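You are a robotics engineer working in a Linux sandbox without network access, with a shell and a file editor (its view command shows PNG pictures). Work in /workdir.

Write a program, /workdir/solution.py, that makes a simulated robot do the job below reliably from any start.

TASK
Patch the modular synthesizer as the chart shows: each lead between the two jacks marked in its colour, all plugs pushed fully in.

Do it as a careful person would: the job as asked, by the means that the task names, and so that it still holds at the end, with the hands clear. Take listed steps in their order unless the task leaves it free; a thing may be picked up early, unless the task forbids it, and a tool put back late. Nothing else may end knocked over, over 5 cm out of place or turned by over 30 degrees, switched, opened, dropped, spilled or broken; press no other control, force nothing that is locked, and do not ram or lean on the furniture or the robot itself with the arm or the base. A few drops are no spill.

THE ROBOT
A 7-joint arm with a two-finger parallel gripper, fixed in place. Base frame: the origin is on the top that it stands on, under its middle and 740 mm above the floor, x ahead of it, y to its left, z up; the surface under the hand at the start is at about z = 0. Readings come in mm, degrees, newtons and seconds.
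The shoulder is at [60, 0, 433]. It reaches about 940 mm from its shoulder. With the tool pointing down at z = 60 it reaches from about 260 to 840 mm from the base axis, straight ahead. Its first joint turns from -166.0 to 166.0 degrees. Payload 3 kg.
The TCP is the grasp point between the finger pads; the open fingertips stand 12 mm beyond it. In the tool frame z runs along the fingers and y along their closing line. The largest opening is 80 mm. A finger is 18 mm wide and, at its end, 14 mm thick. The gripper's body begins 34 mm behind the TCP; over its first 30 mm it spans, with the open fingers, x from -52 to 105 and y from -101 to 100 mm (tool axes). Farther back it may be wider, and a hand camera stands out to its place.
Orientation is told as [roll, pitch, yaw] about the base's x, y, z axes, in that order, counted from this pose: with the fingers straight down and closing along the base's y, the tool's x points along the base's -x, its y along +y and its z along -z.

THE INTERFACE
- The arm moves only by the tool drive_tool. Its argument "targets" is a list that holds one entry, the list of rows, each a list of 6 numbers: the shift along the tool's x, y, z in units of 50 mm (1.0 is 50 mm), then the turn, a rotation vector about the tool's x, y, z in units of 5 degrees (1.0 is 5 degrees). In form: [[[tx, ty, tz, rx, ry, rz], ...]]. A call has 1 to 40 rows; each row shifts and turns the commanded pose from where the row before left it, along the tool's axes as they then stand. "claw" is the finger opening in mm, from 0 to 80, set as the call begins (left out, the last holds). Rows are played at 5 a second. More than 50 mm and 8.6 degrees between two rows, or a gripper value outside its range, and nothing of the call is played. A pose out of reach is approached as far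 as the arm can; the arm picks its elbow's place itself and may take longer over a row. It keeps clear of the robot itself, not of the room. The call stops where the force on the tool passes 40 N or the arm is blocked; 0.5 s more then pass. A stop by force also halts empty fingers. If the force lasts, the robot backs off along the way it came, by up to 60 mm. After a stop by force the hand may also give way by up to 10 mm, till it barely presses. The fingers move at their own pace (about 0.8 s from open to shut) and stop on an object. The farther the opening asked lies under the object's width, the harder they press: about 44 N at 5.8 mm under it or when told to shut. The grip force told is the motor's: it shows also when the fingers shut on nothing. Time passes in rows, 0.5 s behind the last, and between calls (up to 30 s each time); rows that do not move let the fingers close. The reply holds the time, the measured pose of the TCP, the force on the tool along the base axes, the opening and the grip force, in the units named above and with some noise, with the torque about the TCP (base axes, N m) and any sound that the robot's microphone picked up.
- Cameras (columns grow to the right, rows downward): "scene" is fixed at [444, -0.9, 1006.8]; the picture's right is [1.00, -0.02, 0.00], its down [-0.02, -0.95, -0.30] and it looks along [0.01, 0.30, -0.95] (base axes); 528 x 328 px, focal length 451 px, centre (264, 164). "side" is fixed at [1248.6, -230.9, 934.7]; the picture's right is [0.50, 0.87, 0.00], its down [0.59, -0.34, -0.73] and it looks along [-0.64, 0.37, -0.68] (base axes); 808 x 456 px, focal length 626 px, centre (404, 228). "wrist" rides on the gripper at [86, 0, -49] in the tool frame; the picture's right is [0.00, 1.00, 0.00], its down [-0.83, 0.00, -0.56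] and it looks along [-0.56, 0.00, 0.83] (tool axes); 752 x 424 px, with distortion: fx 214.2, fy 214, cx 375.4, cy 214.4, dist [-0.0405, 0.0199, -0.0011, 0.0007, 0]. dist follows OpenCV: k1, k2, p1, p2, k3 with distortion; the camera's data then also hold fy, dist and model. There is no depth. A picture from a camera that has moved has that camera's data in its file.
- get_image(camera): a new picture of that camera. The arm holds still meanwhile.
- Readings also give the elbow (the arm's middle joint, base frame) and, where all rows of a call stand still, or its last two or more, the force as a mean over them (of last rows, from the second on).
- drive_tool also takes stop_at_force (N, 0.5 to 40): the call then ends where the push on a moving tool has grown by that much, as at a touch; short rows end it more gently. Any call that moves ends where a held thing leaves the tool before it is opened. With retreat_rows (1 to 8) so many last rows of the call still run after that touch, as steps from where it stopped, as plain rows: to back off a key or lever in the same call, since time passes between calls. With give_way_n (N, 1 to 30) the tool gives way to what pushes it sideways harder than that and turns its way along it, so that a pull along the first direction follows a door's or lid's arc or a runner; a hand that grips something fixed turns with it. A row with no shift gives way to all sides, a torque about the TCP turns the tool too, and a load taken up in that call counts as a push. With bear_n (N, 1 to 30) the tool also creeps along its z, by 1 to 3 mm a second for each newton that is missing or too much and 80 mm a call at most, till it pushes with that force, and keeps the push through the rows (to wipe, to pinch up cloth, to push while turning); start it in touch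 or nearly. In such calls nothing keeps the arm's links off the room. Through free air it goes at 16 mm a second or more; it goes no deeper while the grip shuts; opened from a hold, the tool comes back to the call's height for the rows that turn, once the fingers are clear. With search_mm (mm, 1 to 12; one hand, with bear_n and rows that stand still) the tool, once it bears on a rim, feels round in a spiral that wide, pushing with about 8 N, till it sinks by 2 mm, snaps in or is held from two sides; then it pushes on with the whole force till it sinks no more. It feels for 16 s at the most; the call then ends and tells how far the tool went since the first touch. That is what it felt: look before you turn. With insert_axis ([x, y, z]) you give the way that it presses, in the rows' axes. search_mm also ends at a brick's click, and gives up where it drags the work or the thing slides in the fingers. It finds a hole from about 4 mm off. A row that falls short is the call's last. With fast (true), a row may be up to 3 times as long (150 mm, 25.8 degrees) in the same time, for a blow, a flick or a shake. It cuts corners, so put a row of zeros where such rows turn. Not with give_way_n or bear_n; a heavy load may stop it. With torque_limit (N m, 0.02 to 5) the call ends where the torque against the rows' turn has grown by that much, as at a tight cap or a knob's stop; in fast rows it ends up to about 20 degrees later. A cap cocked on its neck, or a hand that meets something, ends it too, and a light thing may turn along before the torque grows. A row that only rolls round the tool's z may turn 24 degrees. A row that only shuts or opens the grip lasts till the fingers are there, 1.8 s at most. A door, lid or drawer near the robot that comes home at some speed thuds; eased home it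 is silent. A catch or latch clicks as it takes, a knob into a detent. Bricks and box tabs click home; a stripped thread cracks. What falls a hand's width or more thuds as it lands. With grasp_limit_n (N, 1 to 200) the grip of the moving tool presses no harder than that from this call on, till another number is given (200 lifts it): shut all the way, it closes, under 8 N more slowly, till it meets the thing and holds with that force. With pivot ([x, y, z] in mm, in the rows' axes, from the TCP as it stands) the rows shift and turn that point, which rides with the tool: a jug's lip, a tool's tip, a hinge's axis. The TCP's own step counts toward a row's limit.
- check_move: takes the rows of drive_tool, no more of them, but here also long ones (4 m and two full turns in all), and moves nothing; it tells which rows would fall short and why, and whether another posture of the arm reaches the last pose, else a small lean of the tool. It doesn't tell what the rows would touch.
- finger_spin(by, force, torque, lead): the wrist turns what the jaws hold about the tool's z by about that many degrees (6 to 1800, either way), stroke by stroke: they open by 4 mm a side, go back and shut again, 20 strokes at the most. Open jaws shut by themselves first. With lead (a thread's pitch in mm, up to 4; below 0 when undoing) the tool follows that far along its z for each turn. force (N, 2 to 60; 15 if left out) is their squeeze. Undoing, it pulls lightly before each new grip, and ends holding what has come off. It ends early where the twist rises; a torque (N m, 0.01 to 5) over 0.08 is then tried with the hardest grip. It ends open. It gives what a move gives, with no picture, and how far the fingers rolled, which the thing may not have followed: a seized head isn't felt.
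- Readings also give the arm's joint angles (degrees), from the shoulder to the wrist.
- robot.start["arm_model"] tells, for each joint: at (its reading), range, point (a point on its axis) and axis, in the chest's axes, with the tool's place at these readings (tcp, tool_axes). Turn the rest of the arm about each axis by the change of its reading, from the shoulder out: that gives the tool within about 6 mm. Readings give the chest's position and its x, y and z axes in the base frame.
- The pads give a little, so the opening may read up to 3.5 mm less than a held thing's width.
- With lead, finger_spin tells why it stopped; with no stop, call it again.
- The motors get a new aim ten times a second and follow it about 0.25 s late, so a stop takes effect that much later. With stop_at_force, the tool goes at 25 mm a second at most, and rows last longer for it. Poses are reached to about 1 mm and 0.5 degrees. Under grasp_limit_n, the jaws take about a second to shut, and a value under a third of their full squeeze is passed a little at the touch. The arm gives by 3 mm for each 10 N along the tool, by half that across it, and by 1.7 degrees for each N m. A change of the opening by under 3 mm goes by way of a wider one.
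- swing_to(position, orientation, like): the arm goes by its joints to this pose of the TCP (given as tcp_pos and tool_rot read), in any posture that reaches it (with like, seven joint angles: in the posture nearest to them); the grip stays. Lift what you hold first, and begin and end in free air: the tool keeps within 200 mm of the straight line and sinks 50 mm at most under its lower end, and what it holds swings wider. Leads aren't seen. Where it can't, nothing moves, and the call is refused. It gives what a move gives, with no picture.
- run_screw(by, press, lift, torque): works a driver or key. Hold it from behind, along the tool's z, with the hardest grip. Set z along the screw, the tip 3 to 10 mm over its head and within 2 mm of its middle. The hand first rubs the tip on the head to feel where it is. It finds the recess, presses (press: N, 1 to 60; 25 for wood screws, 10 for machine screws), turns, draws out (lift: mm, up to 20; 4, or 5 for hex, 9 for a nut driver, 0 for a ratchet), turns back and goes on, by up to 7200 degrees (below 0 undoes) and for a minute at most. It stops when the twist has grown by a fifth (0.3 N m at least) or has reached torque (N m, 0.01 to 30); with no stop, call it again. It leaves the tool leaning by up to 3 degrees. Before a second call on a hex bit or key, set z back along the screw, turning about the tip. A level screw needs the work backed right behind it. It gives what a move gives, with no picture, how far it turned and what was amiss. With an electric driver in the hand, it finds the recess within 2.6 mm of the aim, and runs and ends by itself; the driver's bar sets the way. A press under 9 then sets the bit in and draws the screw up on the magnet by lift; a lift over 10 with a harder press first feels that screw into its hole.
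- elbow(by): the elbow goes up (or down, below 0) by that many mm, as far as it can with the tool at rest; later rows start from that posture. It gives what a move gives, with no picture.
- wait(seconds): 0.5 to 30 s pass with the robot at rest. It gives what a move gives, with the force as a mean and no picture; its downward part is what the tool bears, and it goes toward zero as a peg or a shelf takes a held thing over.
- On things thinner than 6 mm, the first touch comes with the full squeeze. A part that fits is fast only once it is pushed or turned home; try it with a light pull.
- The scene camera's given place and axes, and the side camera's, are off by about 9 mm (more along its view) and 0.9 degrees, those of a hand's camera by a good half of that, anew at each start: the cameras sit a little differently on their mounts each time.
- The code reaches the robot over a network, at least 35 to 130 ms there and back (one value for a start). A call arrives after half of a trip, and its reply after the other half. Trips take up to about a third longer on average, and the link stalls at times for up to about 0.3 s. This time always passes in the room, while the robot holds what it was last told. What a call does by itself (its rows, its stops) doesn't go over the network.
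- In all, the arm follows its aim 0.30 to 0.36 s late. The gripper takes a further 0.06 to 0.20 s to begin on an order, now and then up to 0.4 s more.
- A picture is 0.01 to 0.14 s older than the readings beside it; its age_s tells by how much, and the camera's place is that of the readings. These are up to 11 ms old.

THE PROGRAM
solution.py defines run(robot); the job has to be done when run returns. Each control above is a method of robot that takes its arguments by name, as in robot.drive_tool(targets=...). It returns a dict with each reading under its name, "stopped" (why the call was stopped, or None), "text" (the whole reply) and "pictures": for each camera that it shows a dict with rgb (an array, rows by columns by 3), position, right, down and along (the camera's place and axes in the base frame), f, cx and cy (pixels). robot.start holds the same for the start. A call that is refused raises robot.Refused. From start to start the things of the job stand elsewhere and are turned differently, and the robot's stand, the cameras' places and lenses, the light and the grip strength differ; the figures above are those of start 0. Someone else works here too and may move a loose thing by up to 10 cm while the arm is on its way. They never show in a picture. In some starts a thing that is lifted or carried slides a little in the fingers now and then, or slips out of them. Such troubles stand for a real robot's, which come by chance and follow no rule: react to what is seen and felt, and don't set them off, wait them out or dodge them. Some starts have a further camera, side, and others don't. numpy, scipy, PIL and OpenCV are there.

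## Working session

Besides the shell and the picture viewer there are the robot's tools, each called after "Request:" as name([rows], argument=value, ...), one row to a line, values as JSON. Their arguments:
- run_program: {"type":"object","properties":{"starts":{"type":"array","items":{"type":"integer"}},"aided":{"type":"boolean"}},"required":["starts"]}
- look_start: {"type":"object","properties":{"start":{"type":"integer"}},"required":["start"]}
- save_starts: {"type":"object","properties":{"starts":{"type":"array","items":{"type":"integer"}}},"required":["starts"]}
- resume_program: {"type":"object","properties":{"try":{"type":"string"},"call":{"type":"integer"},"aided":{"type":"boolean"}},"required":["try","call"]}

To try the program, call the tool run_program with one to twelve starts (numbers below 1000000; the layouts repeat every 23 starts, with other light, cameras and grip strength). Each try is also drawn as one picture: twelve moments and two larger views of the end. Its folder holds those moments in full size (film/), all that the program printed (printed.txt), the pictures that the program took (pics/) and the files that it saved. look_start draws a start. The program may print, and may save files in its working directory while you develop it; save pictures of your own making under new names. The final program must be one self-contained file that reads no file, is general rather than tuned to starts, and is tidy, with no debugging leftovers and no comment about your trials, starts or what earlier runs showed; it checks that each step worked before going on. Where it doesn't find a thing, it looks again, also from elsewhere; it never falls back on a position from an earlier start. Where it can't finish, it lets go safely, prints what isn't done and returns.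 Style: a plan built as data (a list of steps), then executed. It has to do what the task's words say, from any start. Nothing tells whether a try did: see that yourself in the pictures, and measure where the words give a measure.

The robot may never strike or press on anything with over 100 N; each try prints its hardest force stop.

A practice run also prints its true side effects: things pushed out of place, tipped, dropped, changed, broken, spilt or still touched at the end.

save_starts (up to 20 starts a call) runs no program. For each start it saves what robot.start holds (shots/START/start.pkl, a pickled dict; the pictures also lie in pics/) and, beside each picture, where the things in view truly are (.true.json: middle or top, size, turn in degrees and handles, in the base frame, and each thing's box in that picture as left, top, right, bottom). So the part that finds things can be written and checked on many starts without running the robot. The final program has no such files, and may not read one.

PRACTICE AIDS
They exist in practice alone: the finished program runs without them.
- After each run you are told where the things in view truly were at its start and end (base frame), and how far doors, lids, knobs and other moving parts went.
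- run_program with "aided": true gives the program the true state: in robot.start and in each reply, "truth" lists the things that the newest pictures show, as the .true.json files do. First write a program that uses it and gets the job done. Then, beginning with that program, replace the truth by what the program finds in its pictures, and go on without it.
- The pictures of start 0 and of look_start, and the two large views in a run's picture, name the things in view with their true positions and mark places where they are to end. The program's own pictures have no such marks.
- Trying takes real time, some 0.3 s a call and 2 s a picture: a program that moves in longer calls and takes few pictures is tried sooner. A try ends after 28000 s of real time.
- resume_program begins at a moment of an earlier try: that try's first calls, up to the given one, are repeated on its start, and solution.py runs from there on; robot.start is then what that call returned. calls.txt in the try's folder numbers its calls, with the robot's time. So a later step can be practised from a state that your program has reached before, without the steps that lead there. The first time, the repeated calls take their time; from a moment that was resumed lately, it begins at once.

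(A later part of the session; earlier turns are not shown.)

```bash
cd /workdir; cat src/h_job.py
```

```text
# ---------------------------------------------------------------- the job

LEAN = 44.0             # a plug is picked up with the tool leaning so, and stands upright when it leans the other way
HOLD_BEHIND = 20.5      # how far behind its shoulder a plug is held for plugging in
TETHER = 290.0          # distance of a lead's plugs at which its cord is still slack
HOIST_Z = 580.0         # height at which a lead hangs clear of everything


@dataclass(frozen=True, eq=False)
class Grasp:
    """A way to take hold of a lead, by a plug or, if that is None, by the cord."""
    pose: Pose
    opening: float
    plug: Plug = None


def fingertips_at(point, floor, heading, tilt):
    """Pose over the point in which the fingertips touch the floor."""
    height = 12 * np.cos(np.radians(tilt)) + 9 * abs(np.sin(np.radians(tilt))) + 0.3
    return aimed(level(point, floor + height), heading, tilt)


class Patcher:
    def __init__(self, robot):
        self.robot, self.arm = robot, Arm(robot)
        self.mount = np.zeros(9)
        self.bench = None
        self.chart = {}             # colour: its two jacks
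        self.pictures = []          # the latest pictures of the table
        self.laid_out = set()       # leads that have been lifted clear of the others
        self.holding = None

    # ---- getting about

    def way_to(self, goal, opening, height=0.0, step=40.0):
        """Poses that lead up, over and down to the goal, clear of everything; None if there are none."""
        start = self.arm.pose
        margin = min(20, *(self.bench.clearance(pose, opening) for pose in (start, goal))) - 3
        for z in [z for z in (height, 130, 190, 260, 330, 400) if z >= height]:
            over = [pose if pose.at[2] >= z else replace(pose, at=level(pose.at, z)).eased() for pose in (start, goal)]
            poses = curve(start, over[0], step) + curve(*over, step) + curve(over[1], goal, step)
            if self.bench.is_clear(poses, opening, margin):
                return poses
        return None

    def can_reach(self, opening, goal, *further):
        poses = self.way_to(goal, opening)
        return poses is not None and self.arm.reaches(poses + list(further))

    def travel(self, goal, opening=None, height=0.0):
        """Goes to the goal; with an opening given, the hand is empty."""
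        options = {} if opening is None else dict(claw=opening)
        poses = self.way_to(goal, max(opening or 0, self.arm.opening), height, 25 if opening is None else 40)
        if poses is None or not self.arm.reaches(poses):
            raise Trouble("there is no clear way to a pose")
        if not self.arm.follow(poses, rest=1, **options):
            raise Trouble(f"the hand was stopped on its way ({self.arm.stopped})")

    # ---- looking

    def snap(self):
        reply = self.robot.get_image(camera="wrist")
        keep(self, reply)  #D
        return Picture(reply["pictures"]["wrist"], self.arm.opening, self.mount)

    def look_from(self, eye, heading=None, tilt=28.0):
        """Takes a picture from near this place; by default the camera looks down."""
        opening = None if self.holding else 80
        pose = aimed(eye, azimuth(eye) + 180 if heading is None else heading, tilt, CAMERA_IN_TOOL).eased()
        self.travel(self.bench.raised_clear(pose, 80, 25).eased(), opening, 170)
        return self.snap()

    def looks(self, views):
        """Pictures from those of these views that can be reached; each is given in the synthesizer's frame."""
        pictures, synth = [], self.bench.synth
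        for eye, heading, tilt in views:
            try:
                pictures.append(self.look_from(synth.to_base(eye), heading and synth.yaw + heading, tilt))
            except Trouble as trouble:
                note('view skipped', eye, trouble)  #D
                continue
        if not pictures:
            raise Trouble("no view can be reached")
        return pictures

    def sweep(self):
        """Looks round from high up until the synthesizer shows."""
        self.arm.follow(curve(self.arm.pose, Pose(level(self.arm.pose.at, 400), self.arm.pose.heading, 0).eased()))
        for angle in sorted((25, -40), key=lambda angle: abs(angle - azimuth(self.arm.pose.at))) + [0, -75, 60, 100, -110]:
            self.arm.follow(curve(self.arm.pose, aimed(level(SHOULDER, 400) + 400 * toward(angle), angle + 180, 20)), rest=1)
            pictures = [self.snap()]
            synth = find_face(PANEL, pictures)
            if synth:
                synth, _, agreeing = fit_face(PANEL, synth, pictures, reaches=(12, 6))
                note('sweep', angle, synth, agreeing)  #D
                if agreeing > 30:
                    return synth
        raise Trouble("the synthesizer is not to be seen")

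    def find_synth(self):
        self.bench = Bench(self.sweep())

    def find_chart(self):
        for aside in (0, 120, -120):
            pictures = self.looks([((aside, -110, 340), -90, -28)])
            chart = find_face(DRAWING, pictures)
            if chart:
                self.bench.chart, _, agreeing = fit_face(DRAWING, chart, pictures, reaches=(12, 6))
                self.bench.update()
                note('chart', self.bench.chart, agreeing)  #D
                if agreeing > 25:
                    self.pictures = pictures
                    return
        raise Trouble("the chart is not to be seen")

    def calibrate(self):
        """Measures the panel and the camera's mount together, from views all round."""
        pictures = []
        for height in (210, 250):
            pictures += self.looks([((0, -150, height), -90, -10), ((20, -40, height), -5, 30),
                                    ((0, -40, height + 100), -100, 25), ((-20, -40, height), -185, 30)])
            synth, mount, agreeing = fit_face(PANEL, self.bench.synth, pictures, self.mount, (14, 8, 4, 2))
            note('calibrate', synth, mount, agreeing)  #D
            if agreeing > 35:
                self.bench.synth, self.mount = synth, mount
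                self.bench.update()
                return
        raise Trouble("the panel could not be measured")

    def read_chart(self):
        pictures = self.pictures
        for aside in (80, -80, 0):
            pictures[0].correct(self.mount)
            self.bench.chart, _, _ = fit_face(DRAWING, self.bench.chart, pictures)
            self.bench.update()
            dot = np.array([(x, y) for x in (-2, 0, 2) for y in (-2, 0, 2)])
            cover, shows = pictures[0].sample(pictures[0].cover, DRAWING.to_base(self.bench.chart, JACKS[:, None] + dot))
            marks = (cover * shows[..., None]).mean(1)
            note('marks', self.bench.chart, marks.max(1).round(2).tolist())  #D
            chart = {colour: np.flatnonzero(marked > 0.5).tolist() for colour, marked in enumerate(marks.T)}
            if all(len(jacks) == 2 for jacks in chart.values()):
                self.chart = chart
                return
            pictures = [self.look_from(self.bench.chart.to_base((aside, -290, 300)), self.bench.chart.yaw - 90, -25)]
        raise Trouble("the chart could not be read")

    def check_synth(self, pictures):
        """Follows the synthesizer if it has moved; False if the pictures don't show where it is."""
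        bench = self.bench
        synth, _, agreeing = fit_face(PANEL, bench.synth, pictures, reaches=(6, 2))
        if agreeing * len(pictures) < 20:
            synth, _, agreeing = fit_face(PANEL, find_face(PANEL, pictures) or bench.synth, pictures)
        moved = length(PANEL.to_base(synth, JACKS) - PANEL.to_base(bench.synth, JACKS)).max()
        note('  synth moved %.1f agree %.0f' % (moved, agreeing * len(pictures)))  #D
        if agreeing * len(pictures) < 20:
            return False
        if moved > 1:
            bench.synth = synth
            bench.update()
        return True

    def survey(self):
        eyes = [(-240, -110, 310), (-230, 60, 360), (230, 60, 360), (300, -150, 330), (0, -210, 330)]
        self.pictures = self.looks([(eye, None, 25) for eye in eyes])
        self.check_synth(self.pictures)
        self.bench.table = TableMap(self.bench.synth)
        self.bench.table.add_leads(self.pictures, self.bench.synth, self.bench.solids)
        self.bench.table.add_clutter(self.pictures, self.bench.solids)
        self.bench.update()

    def measure_plug(self, pictures, colour, guess):
        plug, match = fit_plug(pictures, colour, guess, np.diag([3, 3, 1.5]), [10 * UP, 5 * toward(guess.heading + 90)])
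        return plug if match > 0.79 else None

    def loose_plugs(self, colour):
        plugs = []
        for rough in self.bench.table.plugs(colour):
            guess = Plug(level(rough.shoulder, self.bench.floor(rough.behind(12)) + BODY_RADIUS), rough.way)
            pictures = [picture for picture in self.pictures if self.bench.shows(picture, guess.behind([2, 22]))]
            pictures.sort(key=lambda picture: length(picture.eye - guess.shoulder))
            plugs.append(pictures and self.measure_plug(pictures[:2], colour, guess))
        return [plug for plug in plugs if plug and all(length(plug.shoulder - self.bench.jack(jack)) > 12
                                                       for jack in self.bench.plugged)]

    def open_jacks(self, colour):
        return [jack for jack in self.chart[colour] if jack not in self.bench.plugged]

    def find_plugs(self, colour, near):
        """The lead's loose plugs: looks near a place first, and over the whole table if that fails."""
        wanted, bench = len(self.open_jacks(colour)), self.bench
        if near is not None:
            aside = 55 * toward(azimuth(near) + 90)
            self.pictures = self.looks([(bench.synth.from_base(level(near, 300) + side * aside), None, 32) for side in (-1, 1)])
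            self.check_synth(self.pictures)
            bench.table.cover[..., colour] = 0
            bench.table.add_leads(self.pictures, bench.synth, bench.solids)
            plugs = self.loose_plugs(colour)
            if len(plugs) >= wanted:
                return plugs[:wanted]
        note('  full survey')  #D
        self.survey()
        return self.loose_plugs(colour)[:wanted]

    # ---- taking hold

    def is_open(self, grasp, point, heading, litter=6):
        """Whether the hand can come down to this grasp."""
        above = [grasp.pose.shifted(rise * UP) for rise in (0, 25, 50, 80)]
        return (self.bench.under_fingers(grasp.pose, grasp.opening, point, heading) <= litter
                and self.bench.is_clear(above, grasp.opening, 4) and self.can_reach(grasp.opening, *above[::-1]))

    def leaning_grasp(self, plug):
        """The grasp from which this plug can be plugged in, if there is one."""
        point = plug.behind(HOLD_BEHIND)
        if abs(plug.pitch) < 16 and point[2] - self.bench.floor(point) < 11:
            for lean in np.minimum(np.array([LEAN, LEAN - 4]) + plug.pitch, LEAN + 1):
                grasp = Grasp(fingertips_at(point, point[2] - BODY_RADIUS, plug.heading, lean), 19, plug)
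                if self.is_open(grasp, point, plug.heading):
                    return grasp
        return None

    def any_grasp(self, places, litter=6):
        """The firmest grasp at any of these places, each a point, a heading and a plug or None."""
        for skew in (0, 20, -20, 35, -35, 48, -48):
            cos, sin = np.cos(np.radians(skew)), abs(np.sin(np.radians(skew)))
            for point, heading, plug in places:
                opening = ((2 * BODY_RADIUS if plug else 2 * CORD_RADIUS) + 19 * sin) / cos + 9
                for tilt in (0, 18, 35, -12):
                    for flip in (0, 180):
                        pose = fingertips_at(point, self.bench.floor(point), heading + skew + flip, tilt)
                        if self.is_open(Grasp(pose, opening, plug), point, heading, litter):
                            note('  grasp', 'plug' if plug else 'cord', point, 'skew', skew, 'tilt', tilt, 'flip', flip)  #D
                            return Grasp(pose, opening, plug)
        return None

    def plug_grasp(self, plugs, litter=6):
        return self.any_grasp([(plug.behind(back), plug.heading, plug) for back in (15, 7, 22) for plug in plugs], litter)

    def close_look(self, colour, grasp):
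        """The plug as two near pictures show it."""
        pictures = []
        for side in (1, -1):
            pose = grasp.pose.shifted(70 * UP + 40 * side * grasp.pose.axes[:, 1])
            self.travel(self.bench.raised_clear(pose.eased(215, 705), 50, 10), 50, 0 if pictures else 150)
            pictures.append(self.snap())
        plug = self.measure_plug(pictures, colour, grasp.plug)
        if plug is None:
            raise Trouble("the plug is no longer where it was")
        compare(self, colour, plug, 'close')  #D
        return plug

    def take(self, grasp):
        """Comes down till the fingertips touch, and shuts the fingers."""
        arm = self.arm
        self.travel(grasp.pose.shifted(80 * UP), grasp.opening)
        if not arm.go(grasp.pose.shifted(16 * UP), 20) or not arm.go(grasp.pose.shifted(5 * UP), 3, stop_at_force=4):
            raise Trouble("the hand met something above the lead")
        raised = grasp.pose.at[2] - fingertips_at(grasp.pose.at, self.bench.floor(grasp.pose.at), 0, grasp.pose.tilt).at[2]
        arm.go(grasp.pose.shifted((0 if raised > 2 else -4) * UP), 1.5, stop_at_force=2.5)
        arm.grip(0)
        note('  taken at', arm.pose.at - grasp.pose.at, 'z %.1f' % arm.pose.at[2], 'width', arm.opening)  #D
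        if not (5 < arm.opening < 11 if grasp.plug else 0.4 < arm.opening < 11):
            raise Trouble("the fingers missed the lead")
        self.holding = grasp

    def release(self):
        self.arm.grip(22)
        self.holding = None
        self.arm.go(self.arm.pose.shifted(45 * UP), 20)

    # ---- putting a lead where its plugs can be picked up

    def set_down(self):
        """Lowers what is held till it or the fingers touch the table, and lets go."""
        pose = self.arm.pose
        self.arm.go(replace(pose, at=fingertips_at(pose.at, 1, 0, pose.tilt).at), 3, stop_at_force=2.5)
        self.release()

    def move_plug(self, colour, grasp, jack, anchor):
        """Puts a plug down in the open before a jack, its cord staying slack toward `anchor`."""
        bench, target = self.bench, level(self.bench.jack(jack))
        spots = bench.table.points[::15, ::15].reshape(-1, 3)
        costs = (bench.awkwardness(spots, colour) + 0.2 * length(spots - target)
                 + 2 * lack(TETHER, length(spots - level(anchor))))
        spot = spots[costs.argmin()]
        flip = 180 * (grasp.plug.way @ toward(grasp.pose.heading) < 0)
        if not self.holding:
            self.take(grasp)
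        note('  move plug to', bench.synth.from_base(spot), 'cost %.0f' % costs.min())  #D
        for turn in (0, -35, 35, -70, 70):
            pose = aimed(spot + 35 * UP, heading_of(spot - target) + flip + turn, grasp.pose.tilt)
            if bench.clearance(pose.shifted(-20 * UP), 22) > 5 and self.can_reach(10, pose):
                self.travel(pose, height=110)
                self.set_down()
                return (spot + level(anchor)) / 2
        raise Trouble("there is no room to put the plug down")

    def best_track(self, colour):
        """The arc on the table along which a hanging lead is best laid out."""
        bench, part = self.bench, np.linspace(-0.5, 0.5, 21)
        arcs = np.array([np.cumsum([toward(heading + bend * step) for step in part], 0) * (CORD_LENGTH + 20) / 20
                         for heading in range(0, 360, 20) for bend in (-260, -200, -130, -60, 60, 130, 200, 260)])
        middles = bench.synth.to_base([(x, y, 0) for x in range(-150, 251, 25) for y in range(-300, -159, 20)])
        tracks = (middles[:, None, None] + arcs - (arcs[:, :1] + arcs[:, -1:]) / 2).reshape(-1, len(part), 3)
        jacks = level(np.mean([bench.jack(jack) for jack in self.chart[colour]], 0))
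        some = tracks[:, 2:-2:2]
        costs = (1.5 * bench.awkwardness(tracks[:, 0], colour) + bench.awkwardness(tracks[:, -1], colour)
                 + 0.2 * lack(200, length(tracks[:, ::20] - jacks)).sum(1)
                 + (4 * lack(bench.table.at(bench.table.inland, some), 60) + 4 * lack(bench.off_case(some), 70)
                    + 2 * lack(bench.other_leads(colour).query(some, distance_upper_bound=30)[0], 30)
                    + lack(length((some - SHOULDER)[..., :2]), 330)).mean(1))
        note('  track', bench.synth.from_base(tracks[costs.argmin()][::10])[:, :2].round().tolist(), 'cost %.0f' % costs.min())  #D
        return tracks[costs.argmin()]

    def pull_from_under_case(self, exit_point):
        """Draws the held cord straight up at the case's edge, which frees it without dragging the case."""
        arm, bench = self.arm, self.bench
        inside = bench.synth.to_base(np.clip(bench.synth.from_base(exit_point), (-150, -67, 0), (150, 67, 0)))
        foot = exit_point + 14 * (exit_point - inside) / length(exit_point - inside)
        heights = np.arange(max(length(level(arm.pose.at) - exit_point), 30), 480, 5.0)
        outward = azimuth(foot)
        for heading, tilt in ((arm.pose.heading, arm.pose.tilt), (outward + 180, 35), (outward - 20, -30)):
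            pull = [aimed(level(foot, z), heading, tilt) for z in heights]
            if all(215 < pose.stretch < 705 for pose in pull):
                break
        pull = [pose.eased(215, 705) for pose in pull if bench.clearance(pose, 10) > 4]
        over = [bench.raised_clear(pose, 10, 3) for pose in line(arm.pose.shifted(8 * UP), pull[0], 8)]
        note('  pull at', bench.synth.from_base(foot), 'from z', pull[0].at[2], heading, tilt)  #D
        if not arm.follow(over + pull, stop_at_force=25):
            raise Trouble(f"the cord did not come out from under the case ({arm.stopped})")

    def lay_out(self, colour, grasp):
        """Lifts a whole lead clear and lays it out in the open."""
        arm, bench = self.arm, self.bench
        track = self.best_track(colour)
        exit_point = bench.caught_under_case(colour, grasp.pose.at)
        middle = bench.table.lead(colour).mean(0)
        self.take(grasp)
        if exit_point is None:
            arm.go(arm.pose.shifted(80 * UP), 20)
            self.travel(bench.raised_clear(replace(arm.pose, at=level(middle, 300)).eased(), 10, 20))
        else:
            self.pull_from_under_case(exit_point)
        self.travel(Pose(level(arm.pose.at, HOIST_Z), arm.pose.heading, 0).eased())
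        film(self)  #D
        flip = 180 * (grasp.plug is not None and grasp.plug.way @ toward(grasp.pose.heading) < 0)
        heights = np.linspace(CORD_LENGTH + 60, 45, len(track))
        for turn in (0, -30, 30, -60, 60, -90, 90):
            last = aimed(level(track[-1], heights[-1]), heading_of(track[-1] - track[-2]) + flip + turn, 0)
            poses = [replace(last, at=level(point, z)).eased(225) for point, z in zip(track, heights)]
            top = replace(last, at=level(track[0], HOIST_Z)).eased()
            if bench.is_clear(poses + [last.shifted(-32 * UP)], 22, 5) and self.can_reach(10, top, *poses):
                self.travel(top)
                arm.go(poses[0].shifted(30 * UP), 20, rest=5)
                film(self)  #D
                if not arm.follow(poses):
                    raise Trouble(f"the lead could not be laid out ({arm.stopped})")
                self.set_down()
                self.laid_out.add(colour)
                return (track[0] + track[-1]) / 2
        raise Trouble("there is no room to lay the lead out")

    # ---- plugging in

    def plug_in_hand(self, colour, held):
        """Looks at the panel and at how the plug sits in the fingers now."""
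        picture = self.snap()
        pose = self.arm.pose
        guess, across = held.in_base(pose), pose.axes[:, 1]
        plug, match = fit_plug([picture], colour, guess, [4 * guess.way, 0.3 * across], [3 * np.cross(guess.way, across)])
        note('  in hand: match %.2f' % match, 'tip moved', (plug.behind(-15) - guess.behind(-15)) @ np.array([guess.way, across]).T)  #D
        compare(self, colour, plug, 'held')  #D
        if match < 0.7 or self.arm.opening < 5:
            raise Trouble("the plug has shifted in the fingers")
        return plug.in_tool(pose), picture

    def over_jack(self, jack, held, heading, depth, ahead=0.0, aside=0.0):
        """Pose that holds the plug upright with its tip so deep in the jack; `ahead` swings the tip forward."""
        tilt = -heading_of(held.way[::-2]) + np.degrees(ahead / (HOLD_BEHIND + TIP_LENGTH))
        point = self.bench.jack(jack) + (HOLD_BEHIND + TIP_LENGTH - depth) * UP + aside * toward(heading + 90)
        return aimed(point, heading, tilt, held.behind(HOLD_BEHIND))

    def side_for(self, jack, held):
        """The heading from which the hand gets at this jack."""
        for turn in (0, 12, -12, 22, -22, 32, 42, 52, 62, -40):
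            seated = self.over_jack(jack, held, self.bench.front + turn, TIP_LENGTH)
            poses = [seated.shifted(22 * UP - 50 * seated.axes[:, 2]), seated.shifted(22 * UP), seated.shifted(-4 * UP),
                     seated.shifted(-50 * seated.axes[:, 2])]
            if self.bench.clearance(seated, 14) > 1 and self.can_reach(10, *poses):
                note('  side', turn, 'clear %.1f' % self.bench.clearance(seated, 14))  #D
                return seated.heading
        raise Trouble("the hand cannot get at the jack")

    def depth(self, held):
        return PANEL_Z - self.arm.pose.to_base(held.behind(-TIP_LENGTH))[2]

    def feel_for_hole(self, jack, held, heading):
        """Sets the tip down at the jack and, if need be, round it, until it sinks in."""
        arm = self.arm
        tries = [(1.8 * row + 0.9 * (column % 2), 1.5 * column) for row in range(-4, 5) for column in (0, -1, 1)]
        for ahead, aside in sorted(tries, key=lambda spot: np.hypot(spot[0], 2 * spot[1]))[:17]:
            above = self.over_jack(jack, held, heading, -3, ahead, aside)
            for _ in range(3):
                if not arm.go(above, 4, rest=1, stop_at_force=8):
                    raise Trouble("something is in the way over the jack")
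                if abs(arm.pose.at - above.at)[:2].max() < 0.6:
                    break
            e = arm.pose.at - above.at  #D
            arm.go(arm.pose.shifted(-12 * UP), 1, stop_at_force=7)
            note('  peck %.1f %.1f' % (ahead, aside), e, 'depth %.1f' % self.depth(held))  #D
            if self.depth(held) > 4:
                return
            arm.go(arm.pose.shifted((self.depth(held) + 3) * UP))
        raise Trouble("the tip did not find the hole")

    def push_home(self, held):
        """Pushes the plug in; where it binds, rocks it a little about its tip."""
        arm, tip = self.arm, held.behind(-TIP_LENGTH / 2)
        arm.sounds = ""
        for rock in (0, 0, 3, -6, 9, -12):
            if rock:
                arm.go(aimed(arm.pose.to_base(tip), arm.pose.heading, arm.pose.tilt + rock, tip), 1, stop_at_force=6)
            arm.go(arm.pose.shifted((self.depth(held) - TIP_LENGTH - 7) * UP), 1, stop_at_force=18)
            note('  push rock', rock, 'depth %.1f' % self.depth(held), arm.sounds, arm.force)  #D
            if "snap" in arm.sounds or self.depth(held) > TIP_LENGTH - 0.3:
                return

    def insert(self, colour, grasp, jack):
        """Picks a plug up and plugs it into the jack."""
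        arm, bench = self.arm, self.bench
        grasp = self.leaning_grasp(self.close_look(colour, grasp))
        if grasp is None:
            raise Trouble("the plug cannot be picked up as it lies")
        self.take(grasp)
        held = grasp.plug.in_tool(arm.pose)
        held = Plug(held.shoulder * (1, 0, 1), held.way * (1, 0, 1) / length(held.way[::2]))
        arm.go(arm.pose.shifted(50 * UP), 15)
        before = aimed(bench.jack(jack) + 30 * toward(bench.front) + 90 * UP, bench.front, -15)
        self.travel(bench.raised_clear(before.eased(), 10, 15), height=130)
        held, picture = self.plug_in_hand(colour, held)
        if not self.check_synth([picture]):
            raise Trouble("the synthesizer is not where it was")
        heading = self.side_for(jack, held)
        above = self.over_jack(jack, held, heading, -7)
        self.travel(above.shifted(-50 * above.axes[:, 2]))
        arm.go(above.shifted(-10 * above.axes[:, 2]), 15)
        held, _ = self.plug_in_hand(colour, held)
        self.feel_for_hole(jack, held, heading)
        self.push_home(held)
        film(self)  #D
        arm.grip(15)
        self.holding = None
        arm.go(arm.pose.shifted(-50 * arm.pose.axes[:, 2]), 12)
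        bench.plugged[jack] = colour
        bench.update()
        plug, match = fit_plug([self.snap()], colour, Plug(bench.jack(jack), -UP), [5 * UP, 0.5 * arm.pose.axes[:, 1]], [])
        note('  SEATED? gap %.1f match %.2f' % (plug.shoulder[2] - PANEL_Z, match))  #D
        compare(self, colour, Plug(bench.jack(jack), -UP), 'in')  #D

    def is_tangled(self, colour):
        points = self.bench.table.lead(colour)
        return colour not in self.laid_out and len(points) > 0 and (
            self.bench.caught_under_case(colour, points[0]) is not None
            or any(self.bench.table.overlap(other, colour) > 1 for other in self.chart if other != colour))

    def advance(self, colour, plugs):
        """Takes a lead one step nearer to being plugged in. Returns where to look for it next."""
        bench, jacks = self.bench, self.open_jacks(colour)
        plugs.sort(key=lambda plug: bench.synth.from_base(plug.shoulder)[0])
        cord = [(point, heading, None) for point, heading in bench.table.cord(colour) if bench.off_case(point) > 0]
        if len(jacks) == 1:
            grasp = plugs and self.leaning_grasp(plugs[0])
            if grasp:
                return self.insert(colour, grasp, jacks[0])
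            grasp = self.plug_grasp(plugs) or self.plug_grasp(plugs, 1000)
            if grasp:
                return self.move_plug(colour, grasp, jacks[0], bench.jack(sum(self.chart[colour]) - jacks[0]))
            raise Trouble("the loose plug cannot be taken")
        if len(plugs) == 2 and not self.is_tangled(colour):
            grasps = [self.leaning_grasp(plug) for plug in plugs]
            reach = [length(level(plugs[1 - first].shoulder - bench.jack(jacks[first]))) for first in (0, 1)]
            note('  leaning', [bool(g) for g in grasps], 'reach', np.array(reach))  #D
            for first in np.argsort(reach):
                other = plugs[1 - first]
                if all(grasps) and reach[first] < TETHER - 30 and bench.awkwardness(other.shoulder[None], colour) < 80:
                    self.insert(colour, grasps[first], jacks[first])
                    return other.shoulder
                near = length(plugs[first].shoulder - bench.jack(jacks[first]) - 180 * toward(bench.front)) < TETHER + 60
                grasp = grasps[first] and near and self.plug_grasp([other])
                if grasp:
                    return self.move_plug(colour, grasp, jacks[first], plugs[first].shoulder)
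        grasp = self.plug_grasp(plugs) or self.any_grasp(cord) or self.plug_grasp(plugs, 1000)
        if grasp:
            return self.lay_out(colour, grasp)
        raise Trouble("the lead cannot be taken anywhere")

    def let_go(self):
        """Frees the hand after a trouble."""
        self.arm.grip(22)
        self.holding = None
        self.arm.go(self.arm.pose.shifted(40 * UP), 20)

    def patch(self, colour):
        """Plugs in both ends of a lead."""
        points = self.bench.table.lead(colour)
        near = np.median(points, 0) if len(points) else None
        for _ in range(8):
            if not self.open_jacks(colour):
                return
            try:
                self.arm.raise_elbow()
                plugs = self.find_plugs(colour, near)
                note(COLOURS[colour], 'jacks', self.open_jacks(colour), [(self.bench.synth.from_base(p.shoulder).round().tolist(), round(wrapped(p.heading - self.bench.front)), round(p.pitch)) for p in plugs], clock(self))  #D
                draw(self, plugs)  #D
                near = self.advance(colour, plugs)
            except Trouble as trouble:
                note('  TROUBLE', trouble, self.arm.joints, clock(self)); film(self)  #D
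                self.let_go()
        if self.open_jacks(colour):
            raise Trouble(f"the {COLOURS[colour]} lead is not plugged in")

    def order(self):
        """The leads, upper ones before those under them, and otherwise from the robot outward."""
        def cost(colours):
            return sum(under[first, later] + 0.5 * (distance[first] > distance[later])
                       for first, later in combinations(colours, 2))

        under = {(lower, upper): self.bench.table.overlap(upper, lower) for lower, upper in permutations(self.chart, 2)}
        distance = {colour: min(length(self.bench.jack(jack)) for jack in jacks) for colour, jacks in self.chart.items()}
        return min(permutations(self.chart), key=cost)


def run(robot):
    patcher = Patcher(robot)
    for step in (patcher.find_synth, patcher.find_chart, patcher.calibrate, patcher.read_chart, patcher.survey):
        step()
    for colour in patcher.order():
        try:
            patcher.patch(colour)
        except Trouble as trouble:
            print(trouble)
    patcher.looks([((-60, -220, 170), -90, -25), ((60, -220, 170), -90, -25)])
    finish(patcher)  #D
```

```bash
cd /workdir; cat src/c_cam.py src/d_panel.py src/e_plug.py
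```

```text
# ---------------------------------------------------------------- the hand and its camera

COLOURS = ["yellow", "blue", "red", "green"]
HUES = [(46, 9, 0.73), (220, 14, 0.62), (-2, 12, 0.66), (132, 22, 0.51)]      # hue, its spread, saturation


def hand_boxes(opening):
    """The hand as boxes in tool axes (x from, to, y from, to, z from, to), the fingers first."""
    gap = opening / 2
    return np.array([
        [-9.5, 9.5, gap, gap + 14, -10, 12], [-9.5, 9.5, -gap - 14, -gap, -10, 12],
        [-10.5, 10.5, gap + 5, gap + 26, -36, -10], [-10.5, 10.5, -gap - 26, -gap - 5, -36, -10],
        [-22, 22, -101, 101, -55, -35], [-30, 30, -101, 101, -105, -55], [-52, -30, -18, 18, -85, -45],
        [72, 111, -16, 16, -88, -48], [30, 80, -6, 6, -105, -70], [-45, 45, -45, 45, -160, -105],
        [-36, 36, -98, -45, -150, -105], [-12, 12, 45, 100, -135, -105], [-48, 48, -48, 48, -290, -160]])


def corners_of(box):
    return np.array([[x, y, z] for x in box[:2] for y in box[2:4] for z in box[4:]], float)


class Picture:
    """A picture of the wrist camera. `mount` corrects its given data: shift, turn, focal length, centre."""

    def __init__(self, shot, opening, mount):
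        self.shot, self.opening = shot, opening
        self.rgb = shot["rgb"].astype(np.float32)
        self.given = Rotation.from_matrix(np.column_stack([shot["right"], shot["down"], shot["along"]]))
        self.correct(mount)

    def correct(self, mount):
        self.eye = np.array(self.shot["position"]) + self.given.apply(mount[:3])
        self.axes = (self.given * Rotation.from_rotvec(mount[3:6], degrees=True)).as_matrix()
        self.focal = np.array([self.shot["f"], self.shot.get("fy", self.shot["f"])]) * (1 + mount[6] / 100)
        self.centre = np.array([self.shot["cx"], self.shot["cy"]]) - 0.5 + mount[7:9]

    def distorted(self, flat):
        k1, k2, p1, p2, k3 = self.shot.get("dist", np.zeros(5))
        x, y = flat[..., 0], flat[..., 1]
        r2 = np.minimum(x * x + y * y, 5)
        gain = 1 + r2 * (k1 + r2 * (k2 + r2 * k3))
        return np.stack([x * gain + 2 * p1 * x * y + p2 * (r2 + 2 * x * x),
                         y * gain + 2 * p2 * x * y + p1 * (r2 + 2 * y * y)], -1)

    def project(self, points):
        seen = (points - self.eye) @ self.axes
        flat = np.where(seen[..., 2:] > 1, seen[..., :2] / np.maximum(seen[..., 2:], 1), 4)
        return self.distorted(np.clip(flat, -4, 4)) * self.focal + self.centre

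    def rays(self, pixels):
        flat = bent = (pixels - self.centre) / self.focal
        for _ in range(12):
            flat = flat + 0.6 * (bent - self.distorted(flat))
        rays = flat @ self.axes.T[:2] + self.axes[:, 2]
        return rays / length(rays)[..., None]

    def on_plane(self, pixels, point, normal=UP):
        rays = self.rays(pixels)
        return self.eye + rays * ((point - self.eye) @ normal / (rays @ normal))[..., None]

    def sample(self, image, points):
        """Values of an image of this picture's size at the points, and which of the points show."""
        pixels = self.project(points).astype(np.float32)
        shape = pixels.shape[:-1]
        pixels = pixels.reshape(shape[0], -1, 2)
        values = cv2.remap(image, pixels, None, cv2.INTER_LINEAR).reshape(shape + image.shape[2:])
        return values, cv2.remap(self.beside_hand, pixels, None, cv2.INTER_NEAREST).reshape(shape) > 0

    def outside(self, solids):
        """Mask of the pixels that none of these solids covers; each is the hull of its points."""
        mask = np.ones(self.rgb.shape[:2], np.uint8)
        for points in solids:
            points = points[(points - self.eye) @ self.axes[:, 2] > 10]
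            if len(points):
                cv2.fillConvexPoly(mask, cv2.convexHull(np.rint(self.project(points)).astype(np.int32)), 0)
        return mask

    @cached_property
    def beside_hand(self):
        """Mask of the pixels that the hand does not cover."""
        to_camera = np.array([[0, 1, 0], [-0.829, 0, -0.559], [-0.559, 0, 0.829]])
        boxes = [(corners_of(box) - CAMERA_IN_TOOL) @ to_camera.T for box in hand_boxes(self.opening)[:4]]
        mask = self.outside(self.shot["position"] + self.given.apply(np.vstack(boxes[side::2])) for side in (0, 1))
        mask[int(self.centre[1] + 0.75 * self.focal[1]):] = 0
        return cv2.erode(mask, np.ones((5, 5)), borderValue=0)

    @cached_property
    def balanced(self):
        """The picture without its colour cast."""
        pixels = np.log(self.rgb[::4, ::4].reshape(-1, 3) + 1)
        tints = (pixels - pixels.mean(1, keepdims=True))[pixels.mean(1) >= np.percentile(pixels.mean(1), 40)]
        cast = np.zeros(3)
        for width in (0.15, 0.1, 0.05, 0.03):
            cast = np.average(tints, 0, np.exp(-(length(tints - cast) / width) ** 2) + 1e-9)
        return self.rgb / np.exp(cast).astype(np.float32)

    @cached_property
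    def smooth(self):
        return cv2.GaussianBlur(self.balanced, None, 2)

    @cached_property
    def saturation(self):
        return cv2.cvtColor(self.smooth, cv2.COLOR_RGB2HSV)[..., 1]

    @cached_property
    def cover(self):
        """For each pixel and each lead's colour, the share of the pixel that has this colour."""
        hue, saturation, value = cv2.split(cv2.cvtColor(cv2.GaussianBlur(self.balanced, None, 0.6), cv2.COLOR_RGB2HSV))
        return np.dstack([np.clip((saturation / full - 0.2) / 0.6, 0, 1) * np.clip(value / 15 - 1, 0, 1)
                          * np.clip(3 - 2.2 * abs(wrapped(hue - middle)) / spread, 0, 1)
                          for middle, spread, full in HUES])


# ---------------------------------------------------------------- the synthesizer and the chart

PANEL_Z = 53.0
MODULE_WIDTH, MODULE_HALF_HEIGHT = 70.0, 64.25
MODULE_COLOURS = np.array([[195, 182, 160], [50, 50, 52], [165, 175, 185], [95, 65, 125]])
JACKS = np.array([[35 * (i - 3.5), -46] for i in range(8)] + [[70 * (i - 1.5), -12] for i in range(4)])


@dataclass(frozen=True)
class Face:
    """A plane that shows the four modules: the panel itself, or its drawing on the chart."""
    middle: tuple
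    slope: float
    scale: float

    def axes(self, frame):
        return Rotation.from_euler("x", self.slope, degrees=True).as_matrix().T @ frame.axes

    def to_base(self, frame, spots):
        return frame.to_base(self.middle) + self.scale * spots @ self.axes(frame)[:2]

    def from_pixels(self, frame, picture, pixels):
        middle, axes = frame.to_base(self.middle), self.axes(frame)
        return (picture.on_plane(pixels, middle, axes[2]) - middle) @ axes[:2].T / self.scale


PANEL = Face((0, 0, PANEL_Z), 0, 1)
DRAWING = Face((0, -5, 164), 60, 1.32)


def likeness(face, frame, pictures):
    """How well the modules' colours show there, in the picture that shows them best (1 at most)."""
    across, up = np.meshgrid(np.linspace(-133, 133, 20), np.linspace(-58, 58, 7))
    spots = np.stack([across.ravel(), up.ravel()], -1)
    colours = np.log(MODULE_COLOURS[(spots[:, 0] // MODULE_WIDTH).astype(int) + 2])
    scores = [0.0]
    for picture in pictures:
        seen, shows = picture.sample(picture.smooth, face.to_base(frame, spots))
        if shows.mean() > 0.6:
            pair = [c[shows] - c[shows].mean(0) for c in (np.log(seen + 5), colours)]
            pair = [(c - 0.6 * c.mean(1, keepdims=True)).ravel() for c in pair]
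            scores.append(pair[0] @ pair[1] / (length(pair[0]) * length(pair[1]) + 0.3) * shows.mean() ** 0.3)
    return max(scores)


def find_face(face, pictures):
    """Rough frame of the thing that bears this face, from its purple module; None if it isn't seen."""
    purple_spot = np.array([1.5 * MODULE_WIDTH, 0])
    guesses = []
    for picture in pictures:
        red, green, blue = np.moveaxis(np.log(picture.smooth + 5), -1, 0)
        purple = ndimage.binary_closing((red - green > 0.08) & (blue - green > 0.3), iterations=3)
        _, _, stats, middles = cv2.connectedComponentsWithStats(purple.astype(np.uint8))
        for pixel in middles[1:][stats[1:, cv2.CC_STAT_AREA] > 250]:
            point = picture.on_plane(pixel, face.middle[2] * UP)
            for yaw in range(-180, 180, 6):
                x, y, _ = point - face.to_base(Frame(0, 0, yaw), purple_spot)
                guesses.append((likeness(face, Frame(x, y, yaw), [picture]), (x, y, yaw), picture))
    fits = [minimize(lambda v: -likeness(face, Frame(*v), [picture]), start, method="Nelder-Mead",
                     options=dict(initial_simplex=start + np.vstack([np.zeros(3), np.diag([10, 10, 4])]),
                                  xatol=0.5, fatol=0.005))
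            for _, start, picture in sorted(guesses, key=lambda guess: -guess[0])[:6]]
    best = min(fits, key=lambda fit: fit.fun, default=None)
    return Frame(*best.x) if best and best.fun < -0.7 else None


def module_edges(face):
    """Points on the modules' borders, and for each the direction in which it gets lighter."""
    edges = [((x * MODULE_WIDTH, y), (way, 0)) for x, way in ((-1, -1), (0, 1), (1, -1))
             for y in np.linspace(-56, 56, 11)]
    modules, way = ((-1.5, 0.5), -1) if face is PANEL else ((-0.5, 1.5), 1)
    edges += [((module * MODULE_WIDTH + x, side * MODULE_HALF_HEIGHT), (0, side * way))
              for module in modules for side in (-1, 1) for x in (-30, -23, -16, -9, 9, 16, 23, 30)]
    return np.array(edges, float).swapaxes(0, 1)


def find_edges(face, frame, picture, reach):
    """The border points that show within `reach` of their expected place, with their true pixels."""
    spots, ways = module_edges(face)
    steps = np.arange(-reach - 3, reach + 3.1, 0.25)
    grid = (spots[:, None, None] + steps[:, None, None] * ways[:, None, None]
            + np.linspace(-3, 3, 5)[:, None] * ways[:, None, None, ::-1])
    grey, shows = picture.sample(picture.rgb.mean(2), face.to_base(frame, grid))
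    grey = grey.mean(2)
    rise = ndimage.gaussian_filter1d(grey, max(3, reach / 2), order=1)[:, 12:-12] / (grey.mean(1)[:, None] + 5)
    peak = rise.argmax(1)
    found = np.flatnonzero(shows.all((1, 2)) & (peak > 0) & (peak < rise.shape[1] - 1) & (rise.max(1) > 0.02))
    before, top, after = (rise[found, peak[found] + step] for step in (-1, 0, 1))
    offsets = steps[12 + peak[found]] + 0.125 * (before - after) / (before - 2 * top + after - 1e-9)
    spots, ways = spots[found], ways[found]
    return spots, ways, picture.project(face.to_base(frame, spots + offsets[:, None] * ways))


def fit_face(face, frame, pictures, mount=None, reaches=(10, 4, 2)):
    """Fits the frame, and the camera's mount if given, to the modules' borders.

    Returns both, and the number of border points for each picture that agree with them.
    """
    def misfits(values):
        parts = []
        for picture, (spots, ways, pixels) in zip(pictures, edges):
            if mount is not None:
                picture.correct(values[4:])
            seen = face.from_pixels(Frame(*values[:3]), picture, pixels)
            parts.append(((seen - spots) * ways).sum(1) - values[3])
        return np.concatenate(parts)

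    values = np.r_[frame.x, frame.y, frame.yaw, 0, [] if mount is None else mount]
    spread = np.array([0.5, 15, 15, 20, 1.5, 1.5, 1.5, 0.5, 1.5, 1.5])[:len(values) - 3]
    for reach in reaches:
        edges = [find_edges(face, Frame(*values[:3]), picture, reach) for picture in pictures]
        values = least_squares(lambda v: np.r_[misfits(v) * 10 / reach, v[3:] / spread], values,
                               loss="soft_l1" if reach > 4 else "cauchy", f_scale=1.5).x
    return Frame(*values[:3]), values[4:], (abs(misfits(values)) < reaches[-1] / 2.5).sum() / len(pictures)


# ---------------------------------------------------------------- plugs

TIP_LENGTH, BODY_LENGTH, BODY_RADIUS, CORD_RADIUS = 15.0, 25.0, 4.75, 2.0
PLUG_PARTS = np.array([[0, BODY_LENGTH, BODY_RADIUS], [10, 34, 3.2], [10, 60, CORD_RADIUS]])  # from, to, radius
CORD_LENGTH = 380.0


@dataclass(frozen=True, eq=False)
class Plug:
    """A plug: its shoulder, where the coloured body ends and the metal begins, and the way it points."""
    shoulder: np.ndarray
    way: np.ndarray

    @property
    def heading(self):
        return heading_of(self.way)

    @property
    def pitch(self):
        return float(np.degrees(np.arcsin(self.way[2])))

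    def behind(self, distance):
        return self.shoulder - np.multiply.outer(distance, self.way)

    def in_tool(self, pose):
        return Plug((self.shoulder - pose.at) @ pose.axes, self.way @ pose.axes)

    def in_base(self, pose):
        return Plug(pose.to_base(self.shoulder), pose.axes @ self.way)

    def passing(self, eye, rays):
        """Where rays pass the axis: how far behind the shoulder, how near, at what sine and cosine."""
        to_eye, cos = eye - self.shoulder, rays @ self.way
        sin = np.sqrt(np.maximum(1 - cos ** 2, 1e-4))
        behind = (cos * (rays @ to_eye) - to_eye @ self.way) / sin ** 2
        return behind, abs(rays @ np.cross(self.way, to_eye)) / sin, sin, abs(cos)

    def depth_in_outline(self, eye, rays):
        """How far inside the outline of the coloured parts each ray runs (below 0: outside)."""
        behind, near, sin, cos = self.passing(eye, rays)
        first, last, radius = PLUG_PARTS.T[..., None]
        ends = np.minimum(behind - first, last - behind) * sin + np.sqrt(np.maximum(radius ** 2 - near ** 2, 0)) * cos
        return np.minimum(radius - near, ends).max(0)


def fit_plug(pictures, colour, guess, shifts, turns):
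    """Fits a plug's outline to the pictures.

    `shifts` and `turns` are the vectors by which it may well differ from the guess.
    Returns the plug and how well it matches, from 0 to 1.
    """
    shifts, turns = np.reshape(shifts, (-1, 3)), np.reshape(turns, (-1, 3))

    def varied(values):
        way = Rotation.from_rotvec(values[len(shifts):-2] @ turns, degrees=True).apply(guess.way)
        return Plug(guess.behind(15) + values[:len(shifts)] @ shifts + 15 * way, way)

    def patch(picture, plug, margin):
        outline = corners_of(np.tile([-1, 1], 3) * (BODY_RADIUS + margin))
        box = picture.outside([np.vstack([plug.behind(end) + outline for end in (0, 35)])])
        rows, columns = np.nonzero(picture.beside_hand > box)
        rays = picture.rays(np.column_stack([columns, rows]).astype(float))
        cover = picture.cover[rows, columns]
        keep = ((plug.depth_in_outline(picture.eye, rays) > -margin) & (plug.passing(picture.eye, rays)[0] < 36)
                & (cover.sum(1) - cover[:, colour] < 0.4))
        return picture, rays[keep], cover[keep, colour]

    def drawn(values):
        plug = varied(values)
        depths = [plug.depth_in_outline(picture.eye, rays) * picture.focal[0] / length(picture.eye - guess.shoulder)
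                  for picture, rays, _ in patches]
        return 0.5 + 0.5 * np.tanh((np.concatenate(depths) + 0.3 * values[-2]) / blur / np.exp(0.3 * values[-1]))

    values = np.zeros(len(shifts) + len(turns) + 2)
    for margin, blur in ((7, 2.0), (3, 1.0)):
        patches = [patch(picture, varied(values), margin) for picture in pictures]
        seen = np.concatenate([cover for _, _, cover in patches])
        if len(seen) < 30:
            return guess, 0.0
        values = least_squares(lambda v: np.r_[(drawn(v) - seen) * 3, v * 0.7], values, loss="soft_l1",
                               max_nfev=30).x
    model = drawn(values)
    return varied(values), np.minimum(model, seen).sum() / max(np.maximum(model, seen).sum(), 10)
```

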